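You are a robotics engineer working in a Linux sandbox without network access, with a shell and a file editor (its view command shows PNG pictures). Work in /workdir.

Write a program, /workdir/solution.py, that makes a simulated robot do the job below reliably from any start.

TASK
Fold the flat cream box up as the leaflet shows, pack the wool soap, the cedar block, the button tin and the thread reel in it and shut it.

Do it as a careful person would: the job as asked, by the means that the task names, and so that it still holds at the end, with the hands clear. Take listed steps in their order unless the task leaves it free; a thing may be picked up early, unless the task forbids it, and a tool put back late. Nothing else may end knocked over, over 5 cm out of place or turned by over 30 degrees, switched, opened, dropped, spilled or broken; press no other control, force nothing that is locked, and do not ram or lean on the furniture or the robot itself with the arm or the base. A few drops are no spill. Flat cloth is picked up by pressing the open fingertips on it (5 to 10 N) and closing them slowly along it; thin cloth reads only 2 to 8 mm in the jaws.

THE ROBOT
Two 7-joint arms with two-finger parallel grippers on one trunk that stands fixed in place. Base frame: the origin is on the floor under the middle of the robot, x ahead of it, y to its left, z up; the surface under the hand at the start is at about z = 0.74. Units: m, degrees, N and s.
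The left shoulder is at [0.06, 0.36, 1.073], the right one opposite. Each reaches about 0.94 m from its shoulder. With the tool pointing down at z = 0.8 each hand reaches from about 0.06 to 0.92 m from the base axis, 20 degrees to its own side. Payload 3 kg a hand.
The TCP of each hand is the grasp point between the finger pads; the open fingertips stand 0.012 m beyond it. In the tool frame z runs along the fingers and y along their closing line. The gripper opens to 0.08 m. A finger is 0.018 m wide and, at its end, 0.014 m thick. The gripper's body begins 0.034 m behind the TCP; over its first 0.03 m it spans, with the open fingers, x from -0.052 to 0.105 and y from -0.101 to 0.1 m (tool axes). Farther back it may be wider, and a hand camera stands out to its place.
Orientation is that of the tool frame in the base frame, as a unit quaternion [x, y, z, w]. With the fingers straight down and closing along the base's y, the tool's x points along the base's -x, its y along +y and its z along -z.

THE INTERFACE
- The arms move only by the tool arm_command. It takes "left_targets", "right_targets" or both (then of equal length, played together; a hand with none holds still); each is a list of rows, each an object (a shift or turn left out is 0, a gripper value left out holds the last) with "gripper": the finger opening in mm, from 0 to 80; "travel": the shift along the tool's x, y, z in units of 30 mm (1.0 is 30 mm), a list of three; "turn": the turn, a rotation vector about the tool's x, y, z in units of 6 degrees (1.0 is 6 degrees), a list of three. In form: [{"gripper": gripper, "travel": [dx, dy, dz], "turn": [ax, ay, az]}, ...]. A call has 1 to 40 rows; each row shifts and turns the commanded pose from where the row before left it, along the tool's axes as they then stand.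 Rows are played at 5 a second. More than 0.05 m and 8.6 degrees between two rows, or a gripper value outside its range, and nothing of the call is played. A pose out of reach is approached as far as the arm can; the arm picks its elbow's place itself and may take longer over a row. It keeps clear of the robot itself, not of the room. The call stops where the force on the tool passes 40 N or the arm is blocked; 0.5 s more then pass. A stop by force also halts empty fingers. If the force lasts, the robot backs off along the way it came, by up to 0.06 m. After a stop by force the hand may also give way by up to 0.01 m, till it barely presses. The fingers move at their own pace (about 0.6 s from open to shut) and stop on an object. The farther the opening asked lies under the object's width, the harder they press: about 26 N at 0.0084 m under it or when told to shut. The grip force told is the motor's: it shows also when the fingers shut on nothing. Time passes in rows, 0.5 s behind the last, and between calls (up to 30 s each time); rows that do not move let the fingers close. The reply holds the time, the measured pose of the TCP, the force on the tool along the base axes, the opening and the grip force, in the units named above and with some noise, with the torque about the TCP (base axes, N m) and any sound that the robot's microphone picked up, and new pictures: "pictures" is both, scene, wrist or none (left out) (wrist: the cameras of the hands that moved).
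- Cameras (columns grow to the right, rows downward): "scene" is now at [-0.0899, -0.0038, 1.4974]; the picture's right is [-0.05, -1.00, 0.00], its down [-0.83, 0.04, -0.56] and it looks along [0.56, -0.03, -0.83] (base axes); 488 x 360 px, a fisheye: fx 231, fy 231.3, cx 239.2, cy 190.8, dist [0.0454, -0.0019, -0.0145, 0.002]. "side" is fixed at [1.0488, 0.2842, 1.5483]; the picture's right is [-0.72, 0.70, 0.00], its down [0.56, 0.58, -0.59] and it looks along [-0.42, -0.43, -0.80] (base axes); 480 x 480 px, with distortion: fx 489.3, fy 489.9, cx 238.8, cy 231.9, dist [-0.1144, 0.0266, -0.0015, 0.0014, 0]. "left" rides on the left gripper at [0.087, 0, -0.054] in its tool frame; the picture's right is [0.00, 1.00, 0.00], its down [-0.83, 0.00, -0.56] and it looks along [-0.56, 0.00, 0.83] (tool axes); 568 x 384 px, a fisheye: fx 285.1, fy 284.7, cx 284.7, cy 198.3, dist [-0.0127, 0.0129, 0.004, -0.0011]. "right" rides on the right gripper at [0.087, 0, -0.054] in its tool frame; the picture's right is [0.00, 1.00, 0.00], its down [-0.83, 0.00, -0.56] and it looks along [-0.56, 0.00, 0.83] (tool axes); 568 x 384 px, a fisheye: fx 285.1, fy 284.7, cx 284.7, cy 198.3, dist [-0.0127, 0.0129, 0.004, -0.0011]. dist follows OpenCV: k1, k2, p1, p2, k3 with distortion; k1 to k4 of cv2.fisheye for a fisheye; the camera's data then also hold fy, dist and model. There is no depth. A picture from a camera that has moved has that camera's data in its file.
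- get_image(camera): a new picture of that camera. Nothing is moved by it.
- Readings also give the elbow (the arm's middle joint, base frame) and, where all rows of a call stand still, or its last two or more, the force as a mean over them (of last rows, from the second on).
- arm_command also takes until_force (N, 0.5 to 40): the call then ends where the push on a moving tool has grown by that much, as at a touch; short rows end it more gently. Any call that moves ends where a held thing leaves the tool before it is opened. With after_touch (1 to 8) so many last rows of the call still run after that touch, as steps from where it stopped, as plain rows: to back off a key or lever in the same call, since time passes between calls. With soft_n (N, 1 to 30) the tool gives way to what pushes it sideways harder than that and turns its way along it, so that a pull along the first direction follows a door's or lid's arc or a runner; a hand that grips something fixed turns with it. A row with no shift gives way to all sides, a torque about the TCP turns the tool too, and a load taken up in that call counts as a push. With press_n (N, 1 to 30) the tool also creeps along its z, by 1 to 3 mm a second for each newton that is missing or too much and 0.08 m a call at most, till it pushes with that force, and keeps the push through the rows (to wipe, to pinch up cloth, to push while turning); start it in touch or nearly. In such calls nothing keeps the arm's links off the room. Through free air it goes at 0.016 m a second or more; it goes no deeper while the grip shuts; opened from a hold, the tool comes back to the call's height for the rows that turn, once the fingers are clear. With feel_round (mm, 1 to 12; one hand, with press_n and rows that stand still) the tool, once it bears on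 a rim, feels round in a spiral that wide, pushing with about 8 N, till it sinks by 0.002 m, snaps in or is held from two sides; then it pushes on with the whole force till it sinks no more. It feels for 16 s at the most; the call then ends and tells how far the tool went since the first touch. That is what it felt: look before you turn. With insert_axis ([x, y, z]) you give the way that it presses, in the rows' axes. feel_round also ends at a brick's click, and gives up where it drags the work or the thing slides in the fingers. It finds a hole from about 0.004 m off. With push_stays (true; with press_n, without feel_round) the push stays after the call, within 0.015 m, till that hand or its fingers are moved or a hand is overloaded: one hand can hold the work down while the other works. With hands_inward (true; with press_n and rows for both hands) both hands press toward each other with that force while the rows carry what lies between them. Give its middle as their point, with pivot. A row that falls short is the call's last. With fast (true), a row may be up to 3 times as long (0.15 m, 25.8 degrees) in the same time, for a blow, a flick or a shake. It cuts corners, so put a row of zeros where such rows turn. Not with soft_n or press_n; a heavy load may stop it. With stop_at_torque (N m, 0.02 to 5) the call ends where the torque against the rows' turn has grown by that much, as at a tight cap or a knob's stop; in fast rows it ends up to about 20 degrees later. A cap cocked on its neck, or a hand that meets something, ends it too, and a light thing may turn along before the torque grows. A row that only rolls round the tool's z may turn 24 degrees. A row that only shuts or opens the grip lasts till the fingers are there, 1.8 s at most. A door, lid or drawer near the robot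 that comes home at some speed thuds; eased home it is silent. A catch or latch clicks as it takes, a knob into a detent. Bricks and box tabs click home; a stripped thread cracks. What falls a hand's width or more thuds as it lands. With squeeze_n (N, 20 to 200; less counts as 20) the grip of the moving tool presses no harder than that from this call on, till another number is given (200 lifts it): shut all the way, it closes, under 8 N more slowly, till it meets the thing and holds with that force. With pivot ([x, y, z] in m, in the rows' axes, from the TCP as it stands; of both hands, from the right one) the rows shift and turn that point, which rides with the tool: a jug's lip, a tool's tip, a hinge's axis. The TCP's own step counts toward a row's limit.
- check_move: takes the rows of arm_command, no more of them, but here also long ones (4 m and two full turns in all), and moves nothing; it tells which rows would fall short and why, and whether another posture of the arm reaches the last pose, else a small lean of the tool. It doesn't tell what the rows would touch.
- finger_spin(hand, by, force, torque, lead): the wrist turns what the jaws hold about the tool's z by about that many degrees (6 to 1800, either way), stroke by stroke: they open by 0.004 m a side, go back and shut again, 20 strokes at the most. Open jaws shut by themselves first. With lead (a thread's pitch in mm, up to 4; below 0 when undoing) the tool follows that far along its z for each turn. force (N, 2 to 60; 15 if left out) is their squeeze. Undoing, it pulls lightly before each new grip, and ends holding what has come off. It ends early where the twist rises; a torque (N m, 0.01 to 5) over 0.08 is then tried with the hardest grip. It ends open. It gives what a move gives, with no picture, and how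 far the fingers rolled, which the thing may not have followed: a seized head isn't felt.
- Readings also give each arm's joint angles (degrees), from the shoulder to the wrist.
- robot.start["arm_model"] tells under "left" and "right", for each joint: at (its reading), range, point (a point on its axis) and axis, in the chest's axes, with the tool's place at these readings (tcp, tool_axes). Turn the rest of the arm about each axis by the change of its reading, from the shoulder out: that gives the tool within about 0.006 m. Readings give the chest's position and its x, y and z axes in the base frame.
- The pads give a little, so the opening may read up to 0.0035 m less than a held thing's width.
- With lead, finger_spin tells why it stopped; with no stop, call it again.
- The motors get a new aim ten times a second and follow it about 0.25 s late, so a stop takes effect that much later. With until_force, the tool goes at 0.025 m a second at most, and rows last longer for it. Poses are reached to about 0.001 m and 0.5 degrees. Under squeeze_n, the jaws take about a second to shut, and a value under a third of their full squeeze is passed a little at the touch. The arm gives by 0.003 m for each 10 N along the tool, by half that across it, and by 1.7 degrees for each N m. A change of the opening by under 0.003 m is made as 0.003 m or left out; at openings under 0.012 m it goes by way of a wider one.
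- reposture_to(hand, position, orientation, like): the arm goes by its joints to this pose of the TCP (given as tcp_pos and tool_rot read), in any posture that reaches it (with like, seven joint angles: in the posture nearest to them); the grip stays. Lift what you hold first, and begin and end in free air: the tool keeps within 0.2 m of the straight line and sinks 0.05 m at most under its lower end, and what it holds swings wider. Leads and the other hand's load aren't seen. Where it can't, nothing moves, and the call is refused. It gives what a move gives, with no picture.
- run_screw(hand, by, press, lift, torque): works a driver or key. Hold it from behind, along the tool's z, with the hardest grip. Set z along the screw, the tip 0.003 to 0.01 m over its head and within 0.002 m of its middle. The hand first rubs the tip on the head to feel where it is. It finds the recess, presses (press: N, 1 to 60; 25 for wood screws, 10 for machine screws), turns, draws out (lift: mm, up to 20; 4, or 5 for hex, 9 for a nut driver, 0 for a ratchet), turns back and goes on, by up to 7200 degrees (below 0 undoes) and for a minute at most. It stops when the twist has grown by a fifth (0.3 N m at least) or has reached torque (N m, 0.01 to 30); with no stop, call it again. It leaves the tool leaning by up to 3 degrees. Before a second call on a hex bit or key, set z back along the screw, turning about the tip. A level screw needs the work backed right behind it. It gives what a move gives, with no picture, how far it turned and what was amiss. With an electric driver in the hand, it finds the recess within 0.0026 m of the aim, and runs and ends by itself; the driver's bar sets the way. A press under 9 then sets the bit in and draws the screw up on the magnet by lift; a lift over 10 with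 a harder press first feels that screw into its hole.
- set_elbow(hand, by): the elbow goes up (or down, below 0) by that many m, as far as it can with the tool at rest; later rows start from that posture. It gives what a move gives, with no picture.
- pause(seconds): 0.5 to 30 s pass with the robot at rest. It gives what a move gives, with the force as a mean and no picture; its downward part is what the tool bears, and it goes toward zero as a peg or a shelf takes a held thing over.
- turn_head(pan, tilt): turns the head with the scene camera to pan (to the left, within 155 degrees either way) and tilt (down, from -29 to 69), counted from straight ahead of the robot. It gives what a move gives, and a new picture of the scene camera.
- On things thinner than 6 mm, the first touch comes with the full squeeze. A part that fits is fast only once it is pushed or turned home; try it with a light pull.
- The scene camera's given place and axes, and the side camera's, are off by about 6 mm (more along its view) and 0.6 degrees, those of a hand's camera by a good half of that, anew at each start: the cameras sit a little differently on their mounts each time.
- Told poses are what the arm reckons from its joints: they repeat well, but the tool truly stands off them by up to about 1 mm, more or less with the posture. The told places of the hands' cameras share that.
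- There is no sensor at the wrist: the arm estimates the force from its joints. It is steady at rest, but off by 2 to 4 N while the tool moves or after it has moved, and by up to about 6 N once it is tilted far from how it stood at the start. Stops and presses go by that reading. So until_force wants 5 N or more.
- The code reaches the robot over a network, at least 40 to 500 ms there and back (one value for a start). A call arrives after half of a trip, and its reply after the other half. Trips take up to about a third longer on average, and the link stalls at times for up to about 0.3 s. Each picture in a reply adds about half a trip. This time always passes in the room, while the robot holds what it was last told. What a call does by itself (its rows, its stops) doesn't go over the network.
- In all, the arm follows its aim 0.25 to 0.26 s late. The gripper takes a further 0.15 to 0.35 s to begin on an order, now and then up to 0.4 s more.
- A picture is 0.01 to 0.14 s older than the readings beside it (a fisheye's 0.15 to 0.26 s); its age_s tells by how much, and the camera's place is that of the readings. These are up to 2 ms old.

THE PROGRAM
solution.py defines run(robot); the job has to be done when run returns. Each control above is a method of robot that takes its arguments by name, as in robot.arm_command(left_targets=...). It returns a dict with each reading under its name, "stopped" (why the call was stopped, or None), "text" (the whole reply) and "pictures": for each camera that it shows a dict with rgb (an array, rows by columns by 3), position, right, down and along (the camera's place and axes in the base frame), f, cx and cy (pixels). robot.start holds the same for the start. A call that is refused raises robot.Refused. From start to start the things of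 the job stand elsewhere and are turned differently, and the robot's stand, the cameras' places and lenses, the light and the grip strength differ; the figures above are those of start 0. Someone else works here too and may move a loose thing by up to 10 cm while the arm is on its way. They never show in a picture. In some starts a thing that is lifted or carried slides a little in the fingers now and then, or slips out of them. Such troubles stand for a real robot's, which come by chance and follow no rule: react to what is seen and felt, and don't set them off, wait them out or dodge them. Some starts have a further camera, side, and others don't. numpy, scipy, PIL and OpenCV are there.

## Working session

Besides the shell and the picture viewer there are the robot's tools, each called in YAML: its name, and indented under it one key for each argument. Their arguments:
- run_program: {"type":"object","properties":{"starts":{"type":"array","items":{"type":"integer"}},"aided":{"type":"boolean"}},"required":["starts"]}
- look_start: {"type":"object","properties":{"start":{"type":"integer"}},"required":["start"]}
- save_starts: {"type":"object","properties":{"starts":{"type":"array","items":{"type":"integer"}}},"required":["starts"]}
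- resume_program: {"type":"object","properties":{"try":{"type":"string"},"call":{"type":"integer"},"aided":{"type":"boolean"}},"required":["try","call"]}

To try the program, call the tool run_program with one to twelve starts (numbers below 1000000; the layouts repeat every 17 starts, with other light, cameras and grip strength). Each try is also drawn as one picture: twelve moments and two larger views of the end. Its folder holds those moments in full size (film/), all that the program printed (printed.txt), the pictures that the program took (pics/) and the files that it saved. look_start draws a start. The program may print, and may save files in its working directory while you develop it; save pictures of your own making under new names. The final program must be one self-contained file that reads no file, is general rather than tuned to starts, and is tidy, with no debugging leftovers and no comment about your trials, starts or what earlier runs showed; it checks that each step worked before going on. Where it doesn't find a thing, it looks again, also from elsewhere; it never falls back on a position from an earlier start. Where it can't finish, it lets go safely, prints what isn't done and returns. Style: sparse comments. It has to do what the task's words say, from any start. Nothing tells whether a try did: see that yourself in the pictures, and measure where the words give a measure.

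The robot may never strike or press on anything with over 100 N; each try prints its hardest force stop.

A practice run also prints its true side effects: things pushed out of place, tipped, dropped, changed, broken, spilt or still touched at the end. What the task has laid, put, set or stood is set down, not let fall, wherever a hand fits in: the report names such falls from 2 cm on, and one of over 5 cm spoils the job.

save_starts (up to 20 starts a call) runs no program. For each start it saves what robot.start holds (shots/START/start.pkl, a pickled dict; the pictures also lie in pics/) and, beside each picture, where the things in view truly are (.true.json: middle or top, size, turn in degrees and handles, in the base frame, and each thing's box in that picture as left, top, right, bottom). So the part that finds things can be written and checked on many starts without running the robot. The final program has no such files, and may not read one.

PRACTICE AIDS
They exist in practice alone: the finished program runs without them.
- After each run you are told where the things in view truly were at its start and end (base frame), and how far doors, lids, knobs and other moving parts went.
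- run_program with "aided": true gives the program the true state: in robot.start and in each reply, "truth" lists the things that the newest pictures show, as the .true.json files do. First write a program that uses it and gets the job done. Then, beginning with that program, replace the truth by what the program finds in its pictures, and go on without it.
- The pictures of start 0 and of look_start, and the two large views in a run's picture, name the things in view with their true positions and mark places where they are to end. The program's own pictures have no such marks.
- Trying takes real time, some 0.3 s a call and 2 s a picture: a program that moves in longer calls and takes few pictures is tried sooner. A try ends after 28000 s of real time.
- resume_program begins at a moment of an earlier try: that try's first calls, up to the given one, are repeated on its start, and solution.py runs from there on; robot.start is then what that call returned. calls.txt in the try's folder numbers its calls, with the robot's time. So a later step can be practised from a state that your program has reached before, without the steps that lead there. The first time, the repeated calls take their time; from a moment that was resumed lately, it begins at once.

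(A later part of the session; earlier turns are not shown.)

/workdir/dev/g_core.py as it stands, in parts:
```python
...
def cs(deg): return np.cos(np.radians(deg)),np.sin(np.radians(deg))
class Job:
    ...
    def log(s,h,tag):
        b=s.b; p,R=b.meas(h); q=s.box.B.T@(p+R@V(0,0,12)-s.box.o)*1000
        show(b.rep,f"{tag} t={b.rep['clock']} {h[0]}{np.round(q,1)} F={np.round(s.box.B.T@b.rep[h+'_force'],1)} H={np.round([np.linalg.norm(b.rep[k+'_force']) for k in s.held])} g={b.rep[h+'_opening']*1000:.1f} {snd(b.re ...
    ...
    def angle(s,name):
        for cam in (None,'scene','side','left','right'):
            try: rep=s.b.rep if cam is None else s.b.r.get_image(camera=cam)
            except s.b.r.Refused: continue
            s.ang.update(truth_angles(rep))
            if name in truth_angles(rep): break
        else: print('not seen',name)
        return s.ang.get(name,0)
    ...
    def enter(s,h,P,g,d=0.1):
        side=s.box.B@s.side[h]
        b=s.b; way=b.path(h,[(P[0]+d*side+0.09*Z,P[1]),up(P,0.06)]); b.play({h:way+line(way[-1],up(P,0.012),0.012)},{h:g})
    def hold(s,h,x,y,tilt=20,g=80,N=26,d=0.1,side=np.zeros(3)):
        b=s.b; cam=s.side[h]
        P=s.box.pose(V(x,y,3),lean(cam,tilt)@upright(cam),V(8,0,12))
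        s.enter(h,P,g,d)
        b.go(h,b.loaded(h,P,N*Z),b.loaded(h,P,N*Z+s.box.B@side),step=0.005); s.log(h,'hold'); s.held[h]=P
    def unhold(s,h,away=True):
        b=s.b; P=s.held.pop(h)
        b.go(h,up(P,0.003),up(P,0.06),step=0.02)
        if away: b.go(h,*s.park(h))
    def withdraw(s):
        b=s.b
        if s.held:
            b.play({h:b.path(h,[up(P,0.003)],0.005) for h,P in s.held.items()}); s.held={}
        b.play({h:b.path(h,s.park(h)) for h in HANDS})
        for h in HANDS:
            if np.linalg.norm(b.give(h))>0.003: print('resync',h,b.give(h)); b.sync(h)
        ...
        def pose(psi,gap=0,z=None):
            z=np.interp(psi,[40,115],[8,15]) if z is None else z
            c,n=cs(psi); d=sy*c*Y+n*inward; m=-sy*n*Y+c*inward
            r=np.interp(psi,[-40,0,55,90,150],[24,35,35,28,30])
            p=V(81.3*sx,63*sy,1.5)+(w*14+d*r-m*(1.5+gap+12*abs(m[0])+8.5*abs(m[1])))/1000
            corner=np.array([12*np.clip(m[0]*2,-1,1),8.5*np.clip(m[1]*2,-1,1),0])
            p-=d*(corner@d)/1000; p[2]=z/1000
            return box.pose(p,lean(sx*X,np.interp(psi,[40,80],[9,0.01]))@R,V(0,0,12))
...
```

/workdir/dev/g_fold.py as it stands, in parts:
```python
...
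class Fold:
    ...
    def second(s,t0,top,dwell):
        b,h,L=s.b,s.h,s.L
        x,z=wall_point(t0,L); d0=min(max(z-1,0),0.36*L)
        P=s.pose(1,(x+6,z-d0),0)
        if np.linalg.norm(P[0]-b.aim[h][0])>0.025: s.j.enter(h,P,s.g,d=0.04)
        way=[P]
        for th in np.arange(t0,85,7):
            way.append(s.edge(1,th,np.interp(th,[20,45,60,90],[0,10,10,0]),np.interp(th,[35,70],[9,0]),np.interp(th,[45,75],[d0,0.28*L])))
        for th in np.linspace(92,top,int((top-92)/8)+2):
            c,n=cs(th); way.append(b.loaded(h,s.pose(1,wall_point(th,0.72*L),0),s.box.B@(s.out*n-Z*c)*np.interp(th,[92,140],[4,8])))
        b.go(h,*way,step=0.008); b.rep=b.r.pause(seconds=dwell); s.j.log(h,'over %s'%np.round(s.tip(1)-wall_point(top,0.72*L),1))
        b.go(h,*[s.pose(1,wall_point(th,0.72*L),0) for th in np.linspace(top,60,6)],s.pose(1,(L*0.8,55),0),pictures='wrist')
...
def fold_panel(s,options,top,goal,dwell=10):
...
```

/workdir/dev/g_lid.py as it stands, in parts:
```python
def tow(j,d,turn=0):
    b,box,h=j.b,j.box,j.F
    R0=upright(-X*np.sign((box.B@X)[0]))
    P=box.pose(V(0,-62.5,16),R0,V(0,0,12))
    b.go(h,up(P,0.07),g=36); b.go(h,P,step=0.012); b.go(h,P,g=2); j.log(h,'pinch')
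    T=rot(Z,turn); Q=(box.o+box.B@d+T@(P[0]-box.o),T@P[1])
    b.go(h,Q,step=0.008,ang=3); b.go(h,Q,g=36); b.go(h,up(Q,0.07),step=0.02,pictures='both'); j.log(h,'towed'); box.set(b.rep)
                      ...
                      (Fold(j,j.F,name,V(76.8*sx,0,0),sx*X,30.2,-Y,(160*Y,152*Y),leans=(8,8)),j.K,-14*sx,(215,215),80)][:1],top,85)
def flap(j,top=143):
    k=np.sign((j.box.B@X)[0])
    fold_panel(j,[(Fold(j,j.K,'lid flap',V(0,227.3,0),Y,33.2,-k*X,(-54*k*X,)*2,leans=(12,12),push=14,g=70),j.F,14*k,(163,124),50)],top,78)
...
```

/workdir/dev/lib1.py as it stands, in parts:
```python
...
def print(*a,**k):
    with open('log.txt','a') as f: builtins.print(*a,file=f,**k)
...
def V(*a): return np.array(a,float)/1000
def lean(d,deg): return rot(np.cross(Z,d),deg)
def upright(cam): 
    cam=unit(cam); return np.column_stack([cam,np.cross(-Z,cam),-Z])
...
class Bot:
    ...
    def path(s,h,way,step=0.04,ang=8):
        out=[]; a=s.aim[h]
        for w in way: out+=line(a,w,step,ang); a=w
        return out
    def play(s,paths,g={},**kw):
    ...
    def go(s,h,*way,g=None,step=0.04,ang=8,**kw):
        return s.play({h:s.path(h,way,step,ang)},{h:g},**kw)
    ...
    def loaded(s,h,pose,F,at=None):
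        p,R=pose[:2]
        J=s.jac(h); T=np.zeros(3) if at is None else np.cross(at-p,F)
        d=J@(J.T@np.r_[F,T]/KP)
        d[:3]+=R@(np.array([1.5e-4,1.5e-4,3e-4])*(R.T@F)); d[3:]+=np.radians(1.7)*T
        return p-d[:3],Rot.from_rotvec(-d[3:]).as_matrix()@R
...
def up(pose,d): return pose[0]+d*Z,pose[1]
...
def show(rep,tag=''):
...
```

```bash
cd /workdir/dev; python3 - <<'E'
s=open('g_fold.py').read()
s=s.replace("np.linspace(92,top,int((top-92)/8)+2)","np.linspace(min(92,top),top,int((top-92)/8)+2)")
open('g_fold.py','w').write(s)
s=open('g_lid.py').read()
s=s[:s.index('def flap')]+'''def flap(j):
    k=np.sign((j.box.B@X)[0])
    fold_panel(j,[(Fold(j,j.K,'lid flap',V(0,227.3,0),Y,33.2,-k*X,(-54*k*X,)*2,leans=(12,12),push=14,g=70),j.F,14*k,(148,148),50)],92,40,dwell=0.5)
def lid_point(bk,l,r,f=None,rf=0):
    p=np.array([66.5,1.5])
    for a,d in ((bk,39.8),(bk+l,r))+(() if f is None else ((bk+l+f,rf),)):
        c,n=cs(a); p=p+d*np.array([c,n])
    return p+1.5*np.array([n,-c])
def behind(j,q,al,g=0,inner=False):
    R0=upright(-X*np.sign((j.box.B@X)[0])); sg=np.sign(R0[1,1])
    return j.box.pose(V(0,*q),lean(Y,al)@R0,V(0,-sg*(g/2+12.8*(not inner)),12))+(g,)
def back_wall(j):
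    b,box,h=j.b,j.box,j.K
    j.hold(j.F,0,-30,tilt=12,N=20,g=70,d=0)
    f0=j.angle('lid flap')
    at=lambda bk,l,f,r=21:behind(j,lid_point(bk,l,121,f,r),np.interp(bk,[0,30],[22,30]))
    j.enter(h,behind(j,(262,16),22),0,d=0); b.go(h,behind(j,(262,16),22),at(0,0,80),step=0.008); j.log(h,'touch')
    for W in ([(3,2),(6,5),(10,8),(15,11),(22,13),(30,14)],[(t,14) for t in range(38,72,8)],[(78,14),(85,14),(91,14)]):
        b.go(h,*[at(bk,l,78) for bk,l in W],pictures='wrist'); j.log(h,'rise')
    b.rep=b.r.pause(seconds=3); j.angle('back wall'); j.angle('lid'); print(j.ang)
    b.go(h,*[at(t,l,f) for t,l,f in ((80,10,75),(65,7,70),(50,4,60),(40,0,40))],behind(j,(220,160),20),pictures='both'); j.log(h,'left')
    j.unhold(j.F)
def shut(j):
    b,box,h=j.b,j.box,j.K; G=60; al=30
    F=lambda y,z:box.pose(V(0,y,z),lean(-Y,42)@upright(-Y),V(-8.5,0,12))
    P=box.pose(V(0,-64.5,42.7),lean(-Y,42)@upright(-Y),V(8.5,0,12))
    b.go(j.F,(P[0]+box.B@V(0,-12,50),P[1]),up(P,0.008),g=70); b.go(j.F,b.loaded(j.F,P,20*Z),step=0.004); j.held[j.F]=P; j.log(j.F,'hold')
    on=lambda bk,l,r,g=0:behind(j,lid_point(bk,l,r),al,g)
    b.go(h,on(34,0,175)); b.go(h,on(34,0,105),*[on(t,0,105) for t in (45,55,65,75,85)],step=0.02); j.log(h,'raised')
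    b.go(h,*[on(90,l,r,G) for l,r in ((5,105),(15,100),(25,95),(35,88),(45,80),(54,74))],step=0.012,pictures='wrist'); j.log(h,'over')
    def down(l,y=68):
        yf=y-G*cs(al)[0]; c,n=cs(90-l)
        if 90-l>al: yf-=12.8*cs(al)[0]
        z=41.3+1.5/c+(66.5-yf)*n/c
        return behind(j,(yf,z),al,G,90-l<=al)
    b.go(h,down(58,71),down(63,70),step=0.005); j.log(h,'63')
    del j.held[j.F]; b.go(j.F,up(P,0.002),F(-85,56),F(-90,66),step=0.01); j.log(j.F,'aside')
    b.go(h,down(69),step=0.004,pictures='both'); j.log(h,'69')
    for y in (-70,-60,-52):
        b.go(j.F,F(y,66 if y<-55 else 63),step=0.004,pictures='both'); j.log(j.F,'push')
    for l,y,z in ((73,-52,58),(77,-53,56)):
        b.play({h:b.path(h,[down(l)],0.002),j.F:b.path(j.F,[F(y,z)],0.003)},pictures='both'); j.log(h,'l=%d'%l)
    b.go(j.F,F(-85,60),step=0.008); j.log(j.F,'aside')
    for l in (82,87,92,96):
        b.go(h,down(l),step=0.003); j.log(h,'l=%d'%l)
    b.rep=b.r.pause(seconds=10)
    b.go(h,down(92,71),down(80,74),step=0.002,pictures='both'); j.log(h,'eased')
    b.go(h,up(b.aim[h],0.08),step=0.008,pictures='both'); j.log(h,'left')
    j.withdraw(); b.rep=b.r.pause(seconds=20)
'''
open('g_lid.py','w').write(s)
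E
cat > m6.py <<'E'
def run(robot):
    j=Job(robot); b=j.b; j.mid=170
    try:
        tow(j,V(0,-25,0)); j.withdraw(); flap(j); j.mid=0; back_wall(j); shut(j)
    except Abort: pass
    show(robot.get_image(camera='side'))
E
./mk lib1.py g_core.py g_fold.py g_front.py g_lid.py m6.py
```

```text
(no output)
```

resume_program:
  try: "067_start0"
  call: 134
  aided: true

```text
start 0: the program ran to its end; ended at 357 s after 27 calls; force stops 0; side effects: care box is still touched; care box flap is still touched; picture: runs/079_start0/film.png
truly, at the start (base frame, m): flat cream box middle [0.593, -0.021, 0.741], turned -175.0 degrees; wool soap middle [0.826, 0.025, 0.749], turned -48.0 degrees; flat cream box inside top [0.593, -0.022, 0.743], turned -175.0 degrees; cedar block middle [0.783, -0.215, 0.749], turned -140.0 degrees; button tin middle [0.395, -0.03, 0.749], turned 49.0 degrees; thread reel middle [0.446, -0.148, 0.75], turned 32.0 degrees; flat cream box right lid wing middle [0.518, -0.198, 0.741], turned to 0.0 degrees (shut 90.0, open 0.0); flat cream box lid flap middle [0.615, -0.264, 0.741], turned to 0.0 degrees (shut 90.0, open 0.0); box leaflet middle [0.661, -0.431, 0.873], turned -180.0 degrees; flat cream box lid middle [0.608, -0.187, 0.741], turned to -0.0 degrees (shut 90.0, open 0.0); flat cream box right back ear middle [0.501, -0.115, 0.741], turned to 0.0 degrees (shut 90.0, open 0.0); flat cream box back wall middle [0.601, -0.107, 0.741], turned to -0.0 degrees (shut 90.0, open 0.0); flat cream box inner wall middle [0.581, 0.11, 0.741], turned to 0.0 degrees (shut 90.0, open 0.0); flat cream box left lid wing middle [0.7, -0.182, 0.741], turned to 0.0 degrees (shut 90.0, open 0.0); flat cream box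 right side middle [0.492, -0.03, 0.741], turned to 0.0 degrees (shut 90.0, open 0.0); flat cream box wall top middle [0.583, 0.088, 0.741], turned to -0.0 degrees (shut 90.0, open 0.0)
truly, at the end (base frame, m): flat cream box middle [0.615, 0.064, 0.741], turned 180.0 degrees; wool soap middle [0.826, 0.025, 0.749], turned -48.0 degrees; flat cream box inside top [0.615, 0.063, 0.743], turned 180.0 degrees; cedar block middle [0.783, -0.215, 0.749], turned -140.0 degrees; button tin middle [0.395, -0.03, 0.749], turned 49.0 degrees; thread reel middle [0.446, -0.148, 0.75], turned 32.0 degrees; flat cream box lid flap middle [0.615, -0.034, 0.89], turned to 65.6 degrees (shut 90.0, open 0.0); flat cream box inner wall middle [0.615, 0.124, 0.762], turned to 97.7 degrees (shut 90.0, open 0.0); flat cream box front wall middle [0.615, 0.131, 0.761], turned to 89.3 degrees (shut 90.0, open 0.0); flat cream box wall top middle [0.615, 0.128, 0.781], turned to 81.1 degrees (shut 90.0, open 0.0); flat cream box right front ear middle [0.558, 0.128, 0.761], turned to 89.5 degrees (shut 90.0, open 0.0); flat cream box right side middle [0.534, 0.065, 0.761], turned to 90.4 degrees (shut 90.0, open 0.0); flat cream box left side middle [0.697, 0.064, 0.761], turned to 88.3 degrees (shut 90.0, open 0.0); flat cream box lid middle [0.615, -0.042, 0.822], turned to 56.2 degrees (shut 90.0, open 0.0); flat cream box right back ear middle [0.556, 0.001, 0.761], turned to 88.3 degrees (shut 90.0, open 0.0); flat cream box left back ear middle [0.675, 0.0, 0.761], turned to 87.6 degrees (shut 90.0, open 0.0)
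truly, parts that move: flat cream box right lid wing turns from 90 (shut) to 0 (open) degrees: 0 at the start, 0 to 94.5 on the way, 94.5 at the end; flat cream box lid flap turns from 90 (shut) to 0 (open) degrees: 0 at the start, 0 to 100.2 on the way, 65.6 at the end; flat cream box lid turns from 90 (shut) to 0 (open) degrees: -0 at the start, -0 to 56.2 on the way, 56.2 at the end; flat cream box right back ear turns from 90 (shut) to 0 (open) degrees: 0 at the start, 0 to 88.3 on the way, 88.3 at the end; flat cream box back wall turns from 90 (shut) to 0 (open) degrees: -0 at the start, -0.1 to -0 on the way, 0 at the end; flat cream box inner wall turns from 90 (shut) to 0 (open) degrees: 0 at the start, 0 to 99.2 on the way, 97.7 at the end; flat cream box left lid wing turns from 90 (shut) to 0 (open) degrees: 0 at the start, 0 to 96.1 on the way, 96.1 at the end; flat cream box right side turns from 90 (shut) to 0 (open) degrees: 0 at the start, 0 to 90.4 on the way, 90.4 at the end
```

```bash
cd /workdir; dev/lg "" 240 '[LR][fb]e|front|inner|top|[LR]side|[LR]wing' | grep -v 'gap ([6-9],\|gap (1[01],'
```

```text
pinch t=311.6 l[  0.1 -63.4  16. ] F=[2.2 1.3 1.4] g=9.5  | 0.615, 0.04 -180.0
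towed t=315.7 l[  0.8 -88.5  86.3] F=[1.8 0.7 0.3] g=35.3  | 0.614, 0.065 -180.0
room [0.047]
hold t=323.7 l[-12.3 154.9   5.8] F=[ 4.8 -5.6 23.8] g=49.7  | 0.614, 0.064 -180.0
touch 0.5 -0.2 t=331.9 r[ 46.7 308.7   4.1] F=[ 1.4 11.7  4.7] H=[25.] g=68.3  | 0.614, 0.064 -180.0
lifted 3.4 t=334.1 r[ 47.  300.3  19.5] F=[0.1 8.8 2.8] H=[25.] g=68.6  | 0.615, 0.065 180.0, flap=41.1
over [-0.9 -1.4] t=339.9 r[ 46.8 275.3  26. ] F=[-0.2  4.2 -1.3] H=[25.] g=69.6  | 0.615, 0.065 180.0, flap=100.2
done t=342.0 r[ 47.9 300.   56.7] F=[-2.2 -1.1  1.3] H=[24.] g=70.3  | 0.615, 0.064 180.0, flap=52.7
hold t=349.1 l[  1.4 -23.5   4.6] F=[ 3.6  0.2 16. ] g=69.3  | 0.615, 0.064 180.0, flap=52.6
touch t=353.6 r[  0.2 244.5  17.8] F=[-1.6  4.3  1.3] H=[16.] g=0.0  | 0.615, 0.064 180.0, flap=83.2
rise t=355.4 r[  1.7 187.9 117.4] F=[0.7 2.2 1.6] H=[15.] g=0.0  | 0.615, 0.064 180.0, flap=77.0, lid=26.7
rise t=357.1 r[  1.2  83.5 161. ] F=[-1.2  1.   2.2] H=[17.] g=0.0  | 0.615, 0.064 180.0, flap=65.8, lid=56.0
   gap (-9, 2) of 3
 | 0.615, 0.064 180.0, flap=65.7, lid=56.1
```

```bash
cd /workdir/dev; ls; wc -l *.py; cat lib1.py
```

```text
cam.py
e1.py
e2.py
e3.py
e4.py
e5.py
e6.py
f1.py
f2.py
f3.py
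f4.py
f5.py
g_core.py
g_fold.py
g_front.py
g_lid.py
g_one.py
lay.py
layouts.py
lg
lgs
lib0.py
lib1.py
m.py
m2.py
m3.py
m4.py
m5.py
m6.py
m7.py
mk
mont.py
old_core.py
old_one.py
x1.py
x2.py
   23 cam.py
   15 e1.py
   13 e2.py
   22 e3.py
   23 e4.py
   28 e5.py
   24 e6.py
   42 f1.py
   36 f2.py
   42 f3.py
   22 f4.py
   42 f5.py
   78 g_core.py
   84 g_fold.py
   50 g_front.py
   61 g_lid.py
   68 g_one.py
    1 lay.py
   25 layouts.py
   84 lib0.py
  129 lib1.py
    6 m.py
    6 m2.py
    5 m3.py
   16 m4.py
    6 m5.py
    6 m6.py
   18 m7.py
   18 mont.py
   85 old_core.py
   68 old_one.py
   30 x1.py
   18 x2.py
 1194 total
import re, numpy as np, cv2, json, pickle, builtins
from scipy.spatial.transform import Rotation as Rot
np.set_printoptions(precision=4, suppress=True)
def print(*a,**k):
    with open('log.txt','a') as f: builtins.print(*a,file=f,**k)
X,Y,Z=np.eye(3)
def unit(v):
    v=np.asarray(v,float); return v/np.linalg.norm(v)
def rot(axis,deg): return Rot.from_rotvec(unit(axis)*np.radians(deg)).as_matrix()
def V(*a): return np.array(a,float)/1000
def lean(d,deg): return rot(np.cross(Z,d),deg)
def upright(cam): 
    cam=unit(cam); return np.column_stack([cam,np.cross(-Z,cam),-Z])
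DOWN=upright(-X)
CAM_P=np.array([0.087,0,-0.054]); CAM_R=np.column_stack([[0,1,0],[-0.8264,0,-0.5631],[-0.5631,0,0.8264]])
KP=np.array([4500,4500,3500,3500,2000,2000,2000.])
HANDS=('left','right')
def line(a,b,step=0.04,ang=8):
    rv=Rot.from_matrix(a[1].T@b[1]).as_rotvec()
    n=max(1,int(np.ceil(max(np.linalg.norm(b[0]-a[0])/step,np.degrees(np.linalg.norm(rv))/ang))))
    return [(a[0]+(b[0]-a[0])*k/n,a[1]@Rot.from_rotvec(rv*k/n).as_matrix())+(tuple(b[2:]) if k==1 else ()) for k in range(1,n+1)]
def grip(pose,g): return pose[0],pose[1],g
class Abort(Exception): pass
def hand_boxes(g):
    a=g/2
    B=[(-9,9,a,a+12,-6,12),(-10.5,10.5,a+4,a+26,-34,-6),(-9,9,-a-12,-a,-6,12),(-10.5,10.5,-a-26,-a-4,-34,-6),
       (-21,21,-100,100,-55,-34),(-31,31,-104,104,-100,-55),(-52,-28,-17,17,-83,-45),(66,109,-17,17,-92,-50),(25,75,-6,6,-95,-68),
       (-42,42,-42,42,-290,-107),(-30,30,-95,95,-160,-107)]
    return np.array(B,float).reshape(-1,3,2)/1000
def hand_points(g):
    out=[]
    for b in hand_boxes(g):
        out.append(np.stack(np.meshgrid(*[np.linspace(lo,hi,max(2,int((hi-lo)/0.012)+1)) for lo,hi in b]),-1).reshape(-1,3))
    return np.vstack(out)
def hand_gap(A,ga,B,gb):
    best=1
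    for (P,gp),(Q,gq) in (((A,ga),(B,gb)),((B,gb),(A,ga))):
        pts=(hand_points(gp)@P[1].T+P[0]-Q[0])@Q[1]; bx=hand_boxes(gq)
        d=np.maximum(bx[None,:,:,0]-pts[:,None],pts[:,None]-bx[None,:,:,1])
        best=min(best,(np.linalg.norm(np.maximum(d,0),axis=2)+np.minimum(d.max(2),0)).min())
    return best*1000
class Bot:
    def clear(s,paths,g):
        n=len(next(iter(paths.values()))); gs={h:g.get(h) if g.get(h) is not None else s.rep[h+'_opening']*1000 for h in HANDS}; m=[]
        for i in sorted(set(range(0,n,2))|{n-1}):
            P={h:paths[h][i] if h in paths else s.meas(h) for h in HANDS}
            if np.linalg.norm(P['left'][0]-P['right'][0])<0.26: m.append((round(hand_gap(P['left'],gs['left'],P['right'],gs['right'])),i))
        if m and min(m)[0]<12:
            print('   gap',min(m),'of',n)
            if min(m)[0]<0: raise Abort()
    def __init__(s,robot):
        s.r=robot; s.rep=robot.start; s.aim={h:s.meas(h) for h in HANDS}
    def meas(s,h):
        return np.array(s.rep[h+'_tcp_pos']),Rot.from_quat(s.rep[h+'_tool_rot']).as_matrix()
    def sync(s,h): s.aim[h]=s.meas(h)
    def rows(s,start,poses,g=None):
        p,R=start; out=[]
        for q,Q,*w in poses:
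            out.append({'travel':(R.T@(q-p)/0.03).tolist(),'turn':(np.degrees(Rot.from_matrix(R.T@Q).as_rotvec())/6).tolist()}); p,R=q,Q
            if w and w[0] is not None: out[-1]['gripper']=float(np.clip(w[0],0,80))
        if g is not None: out[0]['gripper']=float(g)
        return out
    def path(s,h,way,step=0.04,ang=8):
        out=[]; a=s.aim[h]
        for w in way: out+=line(a,w,step,ang); a=w
        return out
    def play(s,paths,g={},**kw):
        n=max(len(v) for v in paths.values())
        paths={h:v+[v[-1]]*(n-len(v)) for h,v in paths.items()}
        for i in range(0,n,40):
            s.clear({h:v[i:i+40] for h,v in paths.items()},g)
            args={h+'_targets':s.rows(s.aim[h],v[i:i+40],g.get(h) if i==0 else None) for h,v in paths.items()}
            s.rep=rep=s.r.arm_command(**args,**kw)
            for h,v in paths.items(): s.aim[h]=v[i:i+40][-1][:2]
            short=[l for l in rep['text'].split('\n') if 'out of reach' in l]
            if rep['stopped'] or short:
                print('STOP',(rep['stopped'] or '')[:400],short)
                for h in paths: s.sync(h)
                if 'until_force' not in kw and 'held thing' not in (rep['stopped'] or ''): raise Abort()
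                break
        return rep
    def go(s,h,*way,g=None,step=0.04,ang=8,**kw):
        return s.play({h:s.path(h,way,step,ang)},{h:g},**kw)
    def short(s,ways):
        n=max(map(len,ways.values()))
        text=s.r.check_move(**{h+'_targets':s.rows(s.aim[h],w+w[-1:]*(n-len(w))) for h,w in ways.items()})['text']
        return max([float(a)*1000+float(b)*2 for a,b in re.findall(r'short by ([0-9.]+) m and ([0-9.]+) deg',text)],default=0)
    def give(s,h): return s.meas(h)[0]-s.aim[h][0]
    def jac(s,h):
        m=ARM[h]
        q=np.array(s.rep[h+'_joint angles']); R=np.eye(3); t=np.zeros(3); ax=[]; pt=[]
        for a,p,d in zip(m['axis'],m['point'],q-np.array(m['at'])):
            a,p=R@np.array(a),R@np.array(p)+t; ax.append(a); pt.append(p)
            S=rot(a,d); R,t=S@R,S@(t-p)+p
        tcp=R@np.array(m['tcp'])+t
        return np.array([np.r_[np.cross(a,tcp-p),a] for a,p in zip(ax,pt)]).T
    def loaded(s,h,pose,F,at=None):
        p,R=pose[:2]
        J=s.jac(h); T=np.zeros(3) if at is None else np.cross(at-p,F)
        d=J@(J.T@np.r_[F,T]/KP)
        d[:3]+=R@(np.array([1.5e-4,1.5e-4,3e-4])*(R.T@F)); d[3:]+=np.radians(1.7)*T
        return p-d[:3],Rot.from_rotvec(-d[3:]).as_matrix()@R
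def cam_pose(pos,along,right):
    a=unit(along); r=unit(np.asarray(right,float)-np.dot(right,a)*a)
    R=np.column_stack([r,np.cross(a,r),a])@CAM_R.T
    return np.asarray(pos)-R@CAM_P,R
def up(pose,d): return pose[0]+d*Z,pose[1]
class Box:
    def __init__(s,rep): s.set(rep)
    def set(s,rep):
        T={t['name']:t for t in rep['truth']}
        t=T['flat cream box']; s.B=rot(Z,t['yaw']); s.o=np.array([t['centre'][0],t['centre'][1],0.7402])
    def w(s,p): return s.o+s.B@p
    def pose(s,p,R,pt): return s.w(p-R@pt),s.B@R
def show(rep,tag=''):
    s=[]
    for t in rep.get('truth',[]):
        n=t['name'].replace('flat cream box','').strip()
        n=n.replace('right ','R').replace('left ','L').replace('front ear','fe').replace('back ear','be').replace('lid wing','wing').replace(' wall','').replace('wall ','').replace('lid flap','flap')
        if 'now' in t:
            if abs(t['now'])>0.5: s.append(f"{n}={t['now']:.1f}")
        elif n=='': s.insert(0,f"box={t['centre']} {t['yaw']} t{t['tilt']}")
    print(tag,'|',', '.join(s[:1]+sorted(s[1:])))
def snd(rep):
    return [l[:150] for l in rep['text'].split('\n') if not l.startswith(('left_','right_','clock','chest','head','left joints','right joints','stops so'))]
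def st(b,h,tag=''):
    r=b.rep; p,R=b.meas(h)
    print(tag,h[0],'t',r['clock'],'err',np.round((p-b.aim[h][0])*1000,1),np.round(np.degrees(Rot.from_matrix(R@b.aim[h][1].T).as_rotvec()),1),'F',r[h+'_force'],'g',r[h+'_opening'],r[h+'_finger_force'],snd(r) or '')
ARM={'left': {'at': [6.88, 8.25, 5.47, 110.44, -0.9, 61.35, 12.72], 'range': [[-164.0, 164.0], [-99.0, 99.0], [-164.0, 164.0], [6.0, 174.0], [-164.0, 164.0], [-33.0, 179.0], [-209.0, 119.0]], 'point': [[0.06, 0.36, 0.0], [0.06, 0.36, 0.0], [0.105, 0.3546, 0.3127], [0.1848, 0.337, 0.3009], [0.5524, 0.2554, 0.1892], [0.5524, 0.2554, 0.1892], [0.6382, 0.236, 0.0822]], 'axis': [[0.0, 0.0, -1.0], [0.1198, 0.9928, 0.0], [-0.1425, 0.0172, -0.9896], [0.2129, 0.977, -0.0137], [-0.856, 0.1933, 0.4795], [0.2203, 0.9754, 0.0], [0.0, 0.0, 1.0]], 'slides': [False, False, False, False, False, False, False], 'tcp': [0.6382, 0.236, -0.0178], 'tool_axes': [[-1.0, 0.0001, 0.0], [0.0001, 1.0, 0.0], [0.0, 0.0, -1.0]]}, 'right': {'at': [5.24, -15.75, 4.75, 151.3, 1.81, 44.42, 8.6], 'range': [[-164.0, 164.0], [-99.0, 99.0], [-164.0, 164.0], [6.0, 174.0], [-164.0, 164.0], [-33.0, 179.0], [-209.0, 119.0]], 'point': [[0.06, -0.36, 0.0], [0.06, -0.36, 0.0], [-0.0254, -0.3678, 0.3041], [0.0528, -0.3538, 0.3265], [0.3764, -0.3028, 0.1098], [0.3764, -0.3028, 0.1098], [0.4634, -0.2897, 0.0028]], 'axis': [[0.0, 0.0, 1.0], [-0.0914, 0.9958, 0.0], [-0.2702, -0.0248, 0.9625], [-0.1704, 0.9851, -0.0225], [0.6921, 0.1035, -0.7144], [-0.1481, 0.989, -0.0003], [-0.0001, -0.0003, -1.0]], 'slides': [False, False, False, False, False, False, False], 'tcp': [0.4634, -0.2898, -0.0972], 'tool_axes': [[-1.0, 0.0015, 0.0001], [0.0015, 1.0, -0.0003], [-0.0001, -0.0003, -1.0]]}}
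```

```bash
cd /workdir/dev; cat g_core.py g_fold.py
```

```text
def truth_angles(rep):
    return {t['name'][15:]:t['now'] for t in rep.get('truth',[]) if 'now' in t}
def cs(deg): return np.cos(np.radians(deg)),np.sin(np.radians(deg))
class Job:
    def __init__(s,robot):
        s.b=Bot(robot); s.box=Box(robot.start); s.held={}; s.ang={}; s.mid=0
        s.F,s.K=HANDS if (s.box.B@Y)[1]<0 else HANDS[::-1]
        s.side={s.F:-Y,s.K:Y}
    def log(s,h,tag):
        b=s.b; p,R=b.meas(h); q=s.box.B.T@(p+R@V(0,0,12)-s.box.o)*1000
        show(b.rep,f"{tag} t={b.rep['clock']} {h[0]}{np.round(q,1)} F={np.round(s.box.B.T@b.rep[h+'_force'],1)} H={np.round([np.linalg.norm(b.rep[k+'_force']) for k in s.held])} g={b.rep[h+'_opening']*1000:.1f} {snd(b.rep) or ''}")
    def look(s,pic='both'):
        h=s.F; s.b.go(h,s.b.aim[h],pictures=pic); s.box.set(s.b.rep); s.ang.update(truth_angles(s.b.rep))
    def angle(s,name):
        for cam in (None,'scene','side','left','right'):
            try: rep=s.b.rep if cam is None else s.b.r.get_image(camera=cam)
            except s.b.r.Refused: continue
            s.ang.update(truth_angles(rep))
            if name in truth_angles(rep): break
        else: print('not seen',name)
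        return s.ang.get(name,0)
    def park(s,h,z=100):
        b=s.b; p,R=b.aim[h]; q=s.box.B.T@(p-s.box.o)*1000; d=140+s.mid*s.side[h][1]*0.5-60*(s.mid>0 and h==s.F)
        k=s.side[h][1]; top=(s.box.w(V(q[0],q[1]+6*k,max(q[2],70))),R)
        return [top,(s.box.w(V(q[0]*0.5,k*max(k*q[1],d),z)),R)]
    def enter(s,h,P,g,d=0.1):
        side=s.box.B@s.side[h]
        b=s.b; way=b.path(h,[(P[0]+d*side+0.09*Z,P[1]),up(P,0.06)]); b.play({h:way+line(way[-1],up(P,0.012),0.012)},{h:g})
    def hold(s,h,x,y,tilt=20,g=80,N=26,d=0.1,side=np.zeros(3)):
        b=s.b; cam=s.side[h]
        P=s.box.pose(V(x,y,3),lean(cam,tilt)@upright(cam),V(8,0,12))
        s.enter(h,P,g,d)
        b.go(h,b.loaded(h,P,N*Z),b.loaded(h,P,N*Z+s.box.B@side),step=0.005); s.log(h,'hold'); s.held[h]=P
    def unhold(s,h,away=True):
        b=s.b; P=s.held.pop(h)
        b.go(h,up(P,0.003),up(P,0.06),step=0.02)
        if away: b.go(h,*s.park(h))
    def withdraw(s):
        b=s.b
        if s.held:
            b.play({h:b.path(h,[up(P,0.003)],0.005) for h,P in s.held.items()}); s.held={}
        b.play({h:b.path(h,s.park(h)) for h in HANDS})
        for h in HANDS:
            if np.linalg.norm(b.give(h))>0.003: print('resync',h,b.give(h)); b.sync(h)
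    def ear(s,h,sx,sy,top=155,dwell=3):
        b,box=s.b,s.box
        c,n=cs(s.ang.get(('right' if sx>0 else 'left')+' side',84))
        w=sx*c*X+n*Z; inward=-sx*n*X+c*Z
        R=lean(sy*Y,10)@upright(sy*Y)
        def pose(psi,gap=0,z=None):
            z=np.interp(psi,[40,115],[8,15]) if z is None else z
            c,n=cs(psi); d=sy*c*Y+n*inward; m=-sy*n*Y+c*inward
            r=np.interp(psi,[-40,0,55,90,150],[24,35,35,28,30])
            p=V(81.3*sx,63*sy,1.5)+(w*14+d*r-m*(1.5+gap+12*abs(m[0])+8.5*abs(m[1])))/1000
            corner=np.array([12*np.clip(m[0]*2,-1,1),8.5*np.clip(m[1]*2,-1,1),0])
            p-=d*(corner@d)/1000; p[2]=z/1000
            return box.pose(p,lean(sx*X,np.interp(psi,[40,80],[9,0.01]))@R,V(0,0,12))
        P=pose(-45,6)
        b.go(h,up(b.aim[h],max(0,P[0][2]+0.05-b.aim[h][0][2])),up(P,0.05),g=0)
        way=[pose(a) for a in np.linspace(-35,top,15)]
        b.go(h,P,*way,*[way[-1]]*(5*dwell),step=0.012); s.log(h,'ear')
        b.go(h,*[pose(a) for a in np.linspace(top,60,5)],pose(60,0,65),pictures='wrist'); s.log(h,'done')
        box.set(b.rep); s.ang.update(truth_angles(b.rep))
    def straighten(s,h,sx):
        b,box=s.b,s.box; cam=s.side[h]; R=lean(cam,10)@upright(cam); pt=V(8,-12.8*np.sign(upright(cam)[:,1]@X)*sx,12)
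        pose=lambda x,z:box.pose(V(x*sx,35*cam[1],z),lean(sx*X,-0.01)@R,pt)
        b.go(h,pose(97,60),pose(97,29),pose(86,29),pose(81,29),pose(81,29),step=0.012); s.log(h,'upright')
        b.go(h,pose(92,29),pose(92,60),step=0.012,pictures='wrist'); s.log(h,'done')
    def ears(s):
        s.hold(s.F,0,-58,tilt=14,g=70,N=20)
        for sx in (1,-1): s.ear(s.K,sx,1)
        s.unhold(s.F); s.look()
        s.hold(s.K,0,130,tilt=12,N=20,d=0.02)
        for sx in (1,-1): s.ear(s.F,sx,-1); s.straighten(s.F,sx)
        s.b.go(s.F,*s.park(s.F)); s.unhold(s.K,False); s.look()
    def ready(s):
        b=s.b
        b.play({h:b.path(h,[s.box.pose(s.side[h]*0.23+0.16*Z,upright(s.side[h]),V(0,0,0))]) for h in HANDS})
def wall_point(th,r):
    c,n=cs(th); return np.array([r*c+1.5*n,1.5+r*n-1.5*c])
class Fold:
    def __init__(s,job,h,name,hinge,out,L,cam,places,leans=(14,20),push=12,g=0):
        s.j,s.b,s.box,s.h,s.name,s.hinge,s.out,s.L,s.cam=job,job.b,job.box,h,name,hinge,out,L,cam
        s.places,s.leans,s.push,s.off=places,leans,push,0; s.g=g
    def frame(s,k,al):
        R0=upright(s.cam)
        if s.g: al=min(al,0.4*al)
        return lean(s.out,al)@lean(s.cam,s.leans[k])@R0,V(8,-(12.8+s.g/2)*np.sign(R0[:,1]@s.out),12)
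    def pose(s,k,q,al):
        return s.box.pose(s.hinge+(s.places[k]+s.out*(q[0]+s.off)+Z*q[1])/1000,*s.frame(k,al))
    def tip(s,k):
        p,R=s.b.meas(s.h); q=(s.box.B.T@(p+R@s.frame(k,0)[1]-s.box.o)-s.hinge)*1000
        return np.array([q@s.out-s.off,q[2]])
    def edge(s,k,th,al,F,drop=0,N=0):
        c,n=cs(th); q=wall_point(th,s.L)-drop*np.array(cs(90-al))
        return s.b.loaded(s.h,s.pose(k,q,al),s.box.B@(s.out*c+Z*n)*F+N*Z)
    def keys(s):
        P=s.pose(0,(s.L+8,0),-3)
        return [P,s.pose(0,(s.L+4,22),6),s.pose(1,(s.L+2,20),10),s.pose(1,wall_point(150,0.72*s.L),0)]
    def first(s):
        b,h,L=s.b,s.h,s.L
        P=s.pose(0,(L+4,0),-3); s.j.enter(h,P,s.g,d=0.04)
        b.go(h,up(P,0.002),b.loaded(h,P,3*Z),step=0.005)
        for F in (7,s.push,s.push,s.push):
            b.go(h,s.edge(0,0,-3,F,N=3),step=0.003); d=s.tip(0)[0]-L; s.off+=d
            if F>7 and d>-0.8: break
        s.j.log(h,'touch %.1f %.1f'%(s.off,d))
        b.go(h,*[s.edge(0,th,np.interp(th,[8,42],[-3,8]),s.push) for th in range(4,47,6)])
        d=b.give(h)@s.box.B@s.out*1000; s.j.log(h,'lifted %.1f'%d)
        b.go(h,s.pose(0,(L+4,22),5),s.pose(1,(L+6,14),0))
        return d>1
    def second(s,t0,top,dwell):
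        b,h,L=s.b,s.h,s.L
        x,z=wall_point(t0,L); d0=min(max(z-1,0),0.36*L)
        P=s.pose(1,(x+6,z-d0),0)
        if np.linalg.norm(P[0]-b.aim[h][0])>0.025: s.j.enter(h,P,s.g,d=0.04)
        way=[P]
        for th in np.arange(t0,85,7):
            way.append(s.edge(1,th,np.interp(th,[20,45,60,90],[0,10,10,0]),np.interp(th,[35,70],[9,0]),np.interp(th,[45,75],[d0,0.28*L])))
        for th in np.linspace(min(92,top),top,int((top-92)/8)+2):
            c,n=cs(th); way.append(b.loaded(h,s.pose(1,wall_point(th,0.72*L),0),s.box.B@(s.out*n-Z*c)*np.interp(th,[92,140],[4,8])))
        b.go(h,*way,step=0.008); b.rep=b.r.pause(seconds=dwell); s.j.log(h,'over %s'%np.round(s.tip(1)-wall_point(top,0.72*L),1))
        b.go(h,*[s.pose(1,wall_point(th,0.72*L),0) for th in np.linspace(top,60,6)],s.pose(1,(L*0.8,55),0),pictures='wrist')
SHOULDER={'left':np.array([0.06,0.36,1.073]),'right':np.array([0.06,-0.36,1.073])}
def leeway(poses):
    wrist={h:P[0]-0.207*P[1][:,2] for h,P in poses.items()}; room=[]
    for h,P in poses.items():
        d=SHOULDER[h]-wrist[h]; z=P[1][:,2]
        room.append(0.712-np.linalg.norm(d-0.088*unit(d-d@z*z)))
        for k in set(poses)-{h}:
            v=(wrist[k]-wrist[h])[:2]; t=np.clip(v@d[:2]/(d[:2]@d[:2]),0,1)
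            room.append(np.linalg.norm(v-t*d[:2])-0.16)
    return min(room)
def stance(s,h,x,y,tilt):
    return s.box.pose(V(x,y,3),lean(s.side[h],tilt)@upright(s.side[h]),V(8,0,12))
def fold_panel(s,options,top,goal,dwell=10):
    b=s.b
    room=[min(leeway({f.h:P,H:stance(s,H,x,y[i>1],21)}) for i,P in enumerate(f.keys())) for f,H,x,y,g in options]
    options=[options[i] for i in np.argsort(room)[::-1]]; print('room',np.round(room,3))
    t0=0
    for attempt in range(6):
        f,H,x,y,g=options[0]
        def pin(k):
            if H in s.held and s.at==y[k]: return
            if H in s.held: s.unhold(H,False)
            s.hold(H,x,y[k],tilt=21,g=g,d=0.04*(k==0),N=28,side=-4.5*f.out); s.at=y[k]
        try:
            pin(t0>9)
            if t0>9 or f.first(): pin(1); f.second(t0 if t0>9 else 17,top,dwell)
            else: b.go(f.h,up(b.aim[f.h],0.045),pictures='wrist'); f.push+=1
        except Abort:
            if b.rep['stopped']: s.withdraw(); raise
            options.reverse()
            s.withdraw(); s.look('wrist')
        s.box.set(b.rep); f.off=0; s.log(f.h,'done'); t0=s.angle(f.name)
        if t0>goal: break
    s.withdraw()
    if t0<=goal: raise Abort()
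def sides(s,top=160):
    for sx in (1,-1):
        name=('right' if sx>0 else 'left')+' side'
        fold_panel(s,[(Fold(s,W,name,V(81.3*sx,0,0),sx*X,38.2,s.side[W],(12*s.side[W],42*s.side[W])),H,-14*sx,(50*s.side[H][1],)*2,80) for W,H in (HANDS[::-1],HANDS)],top,82)
```

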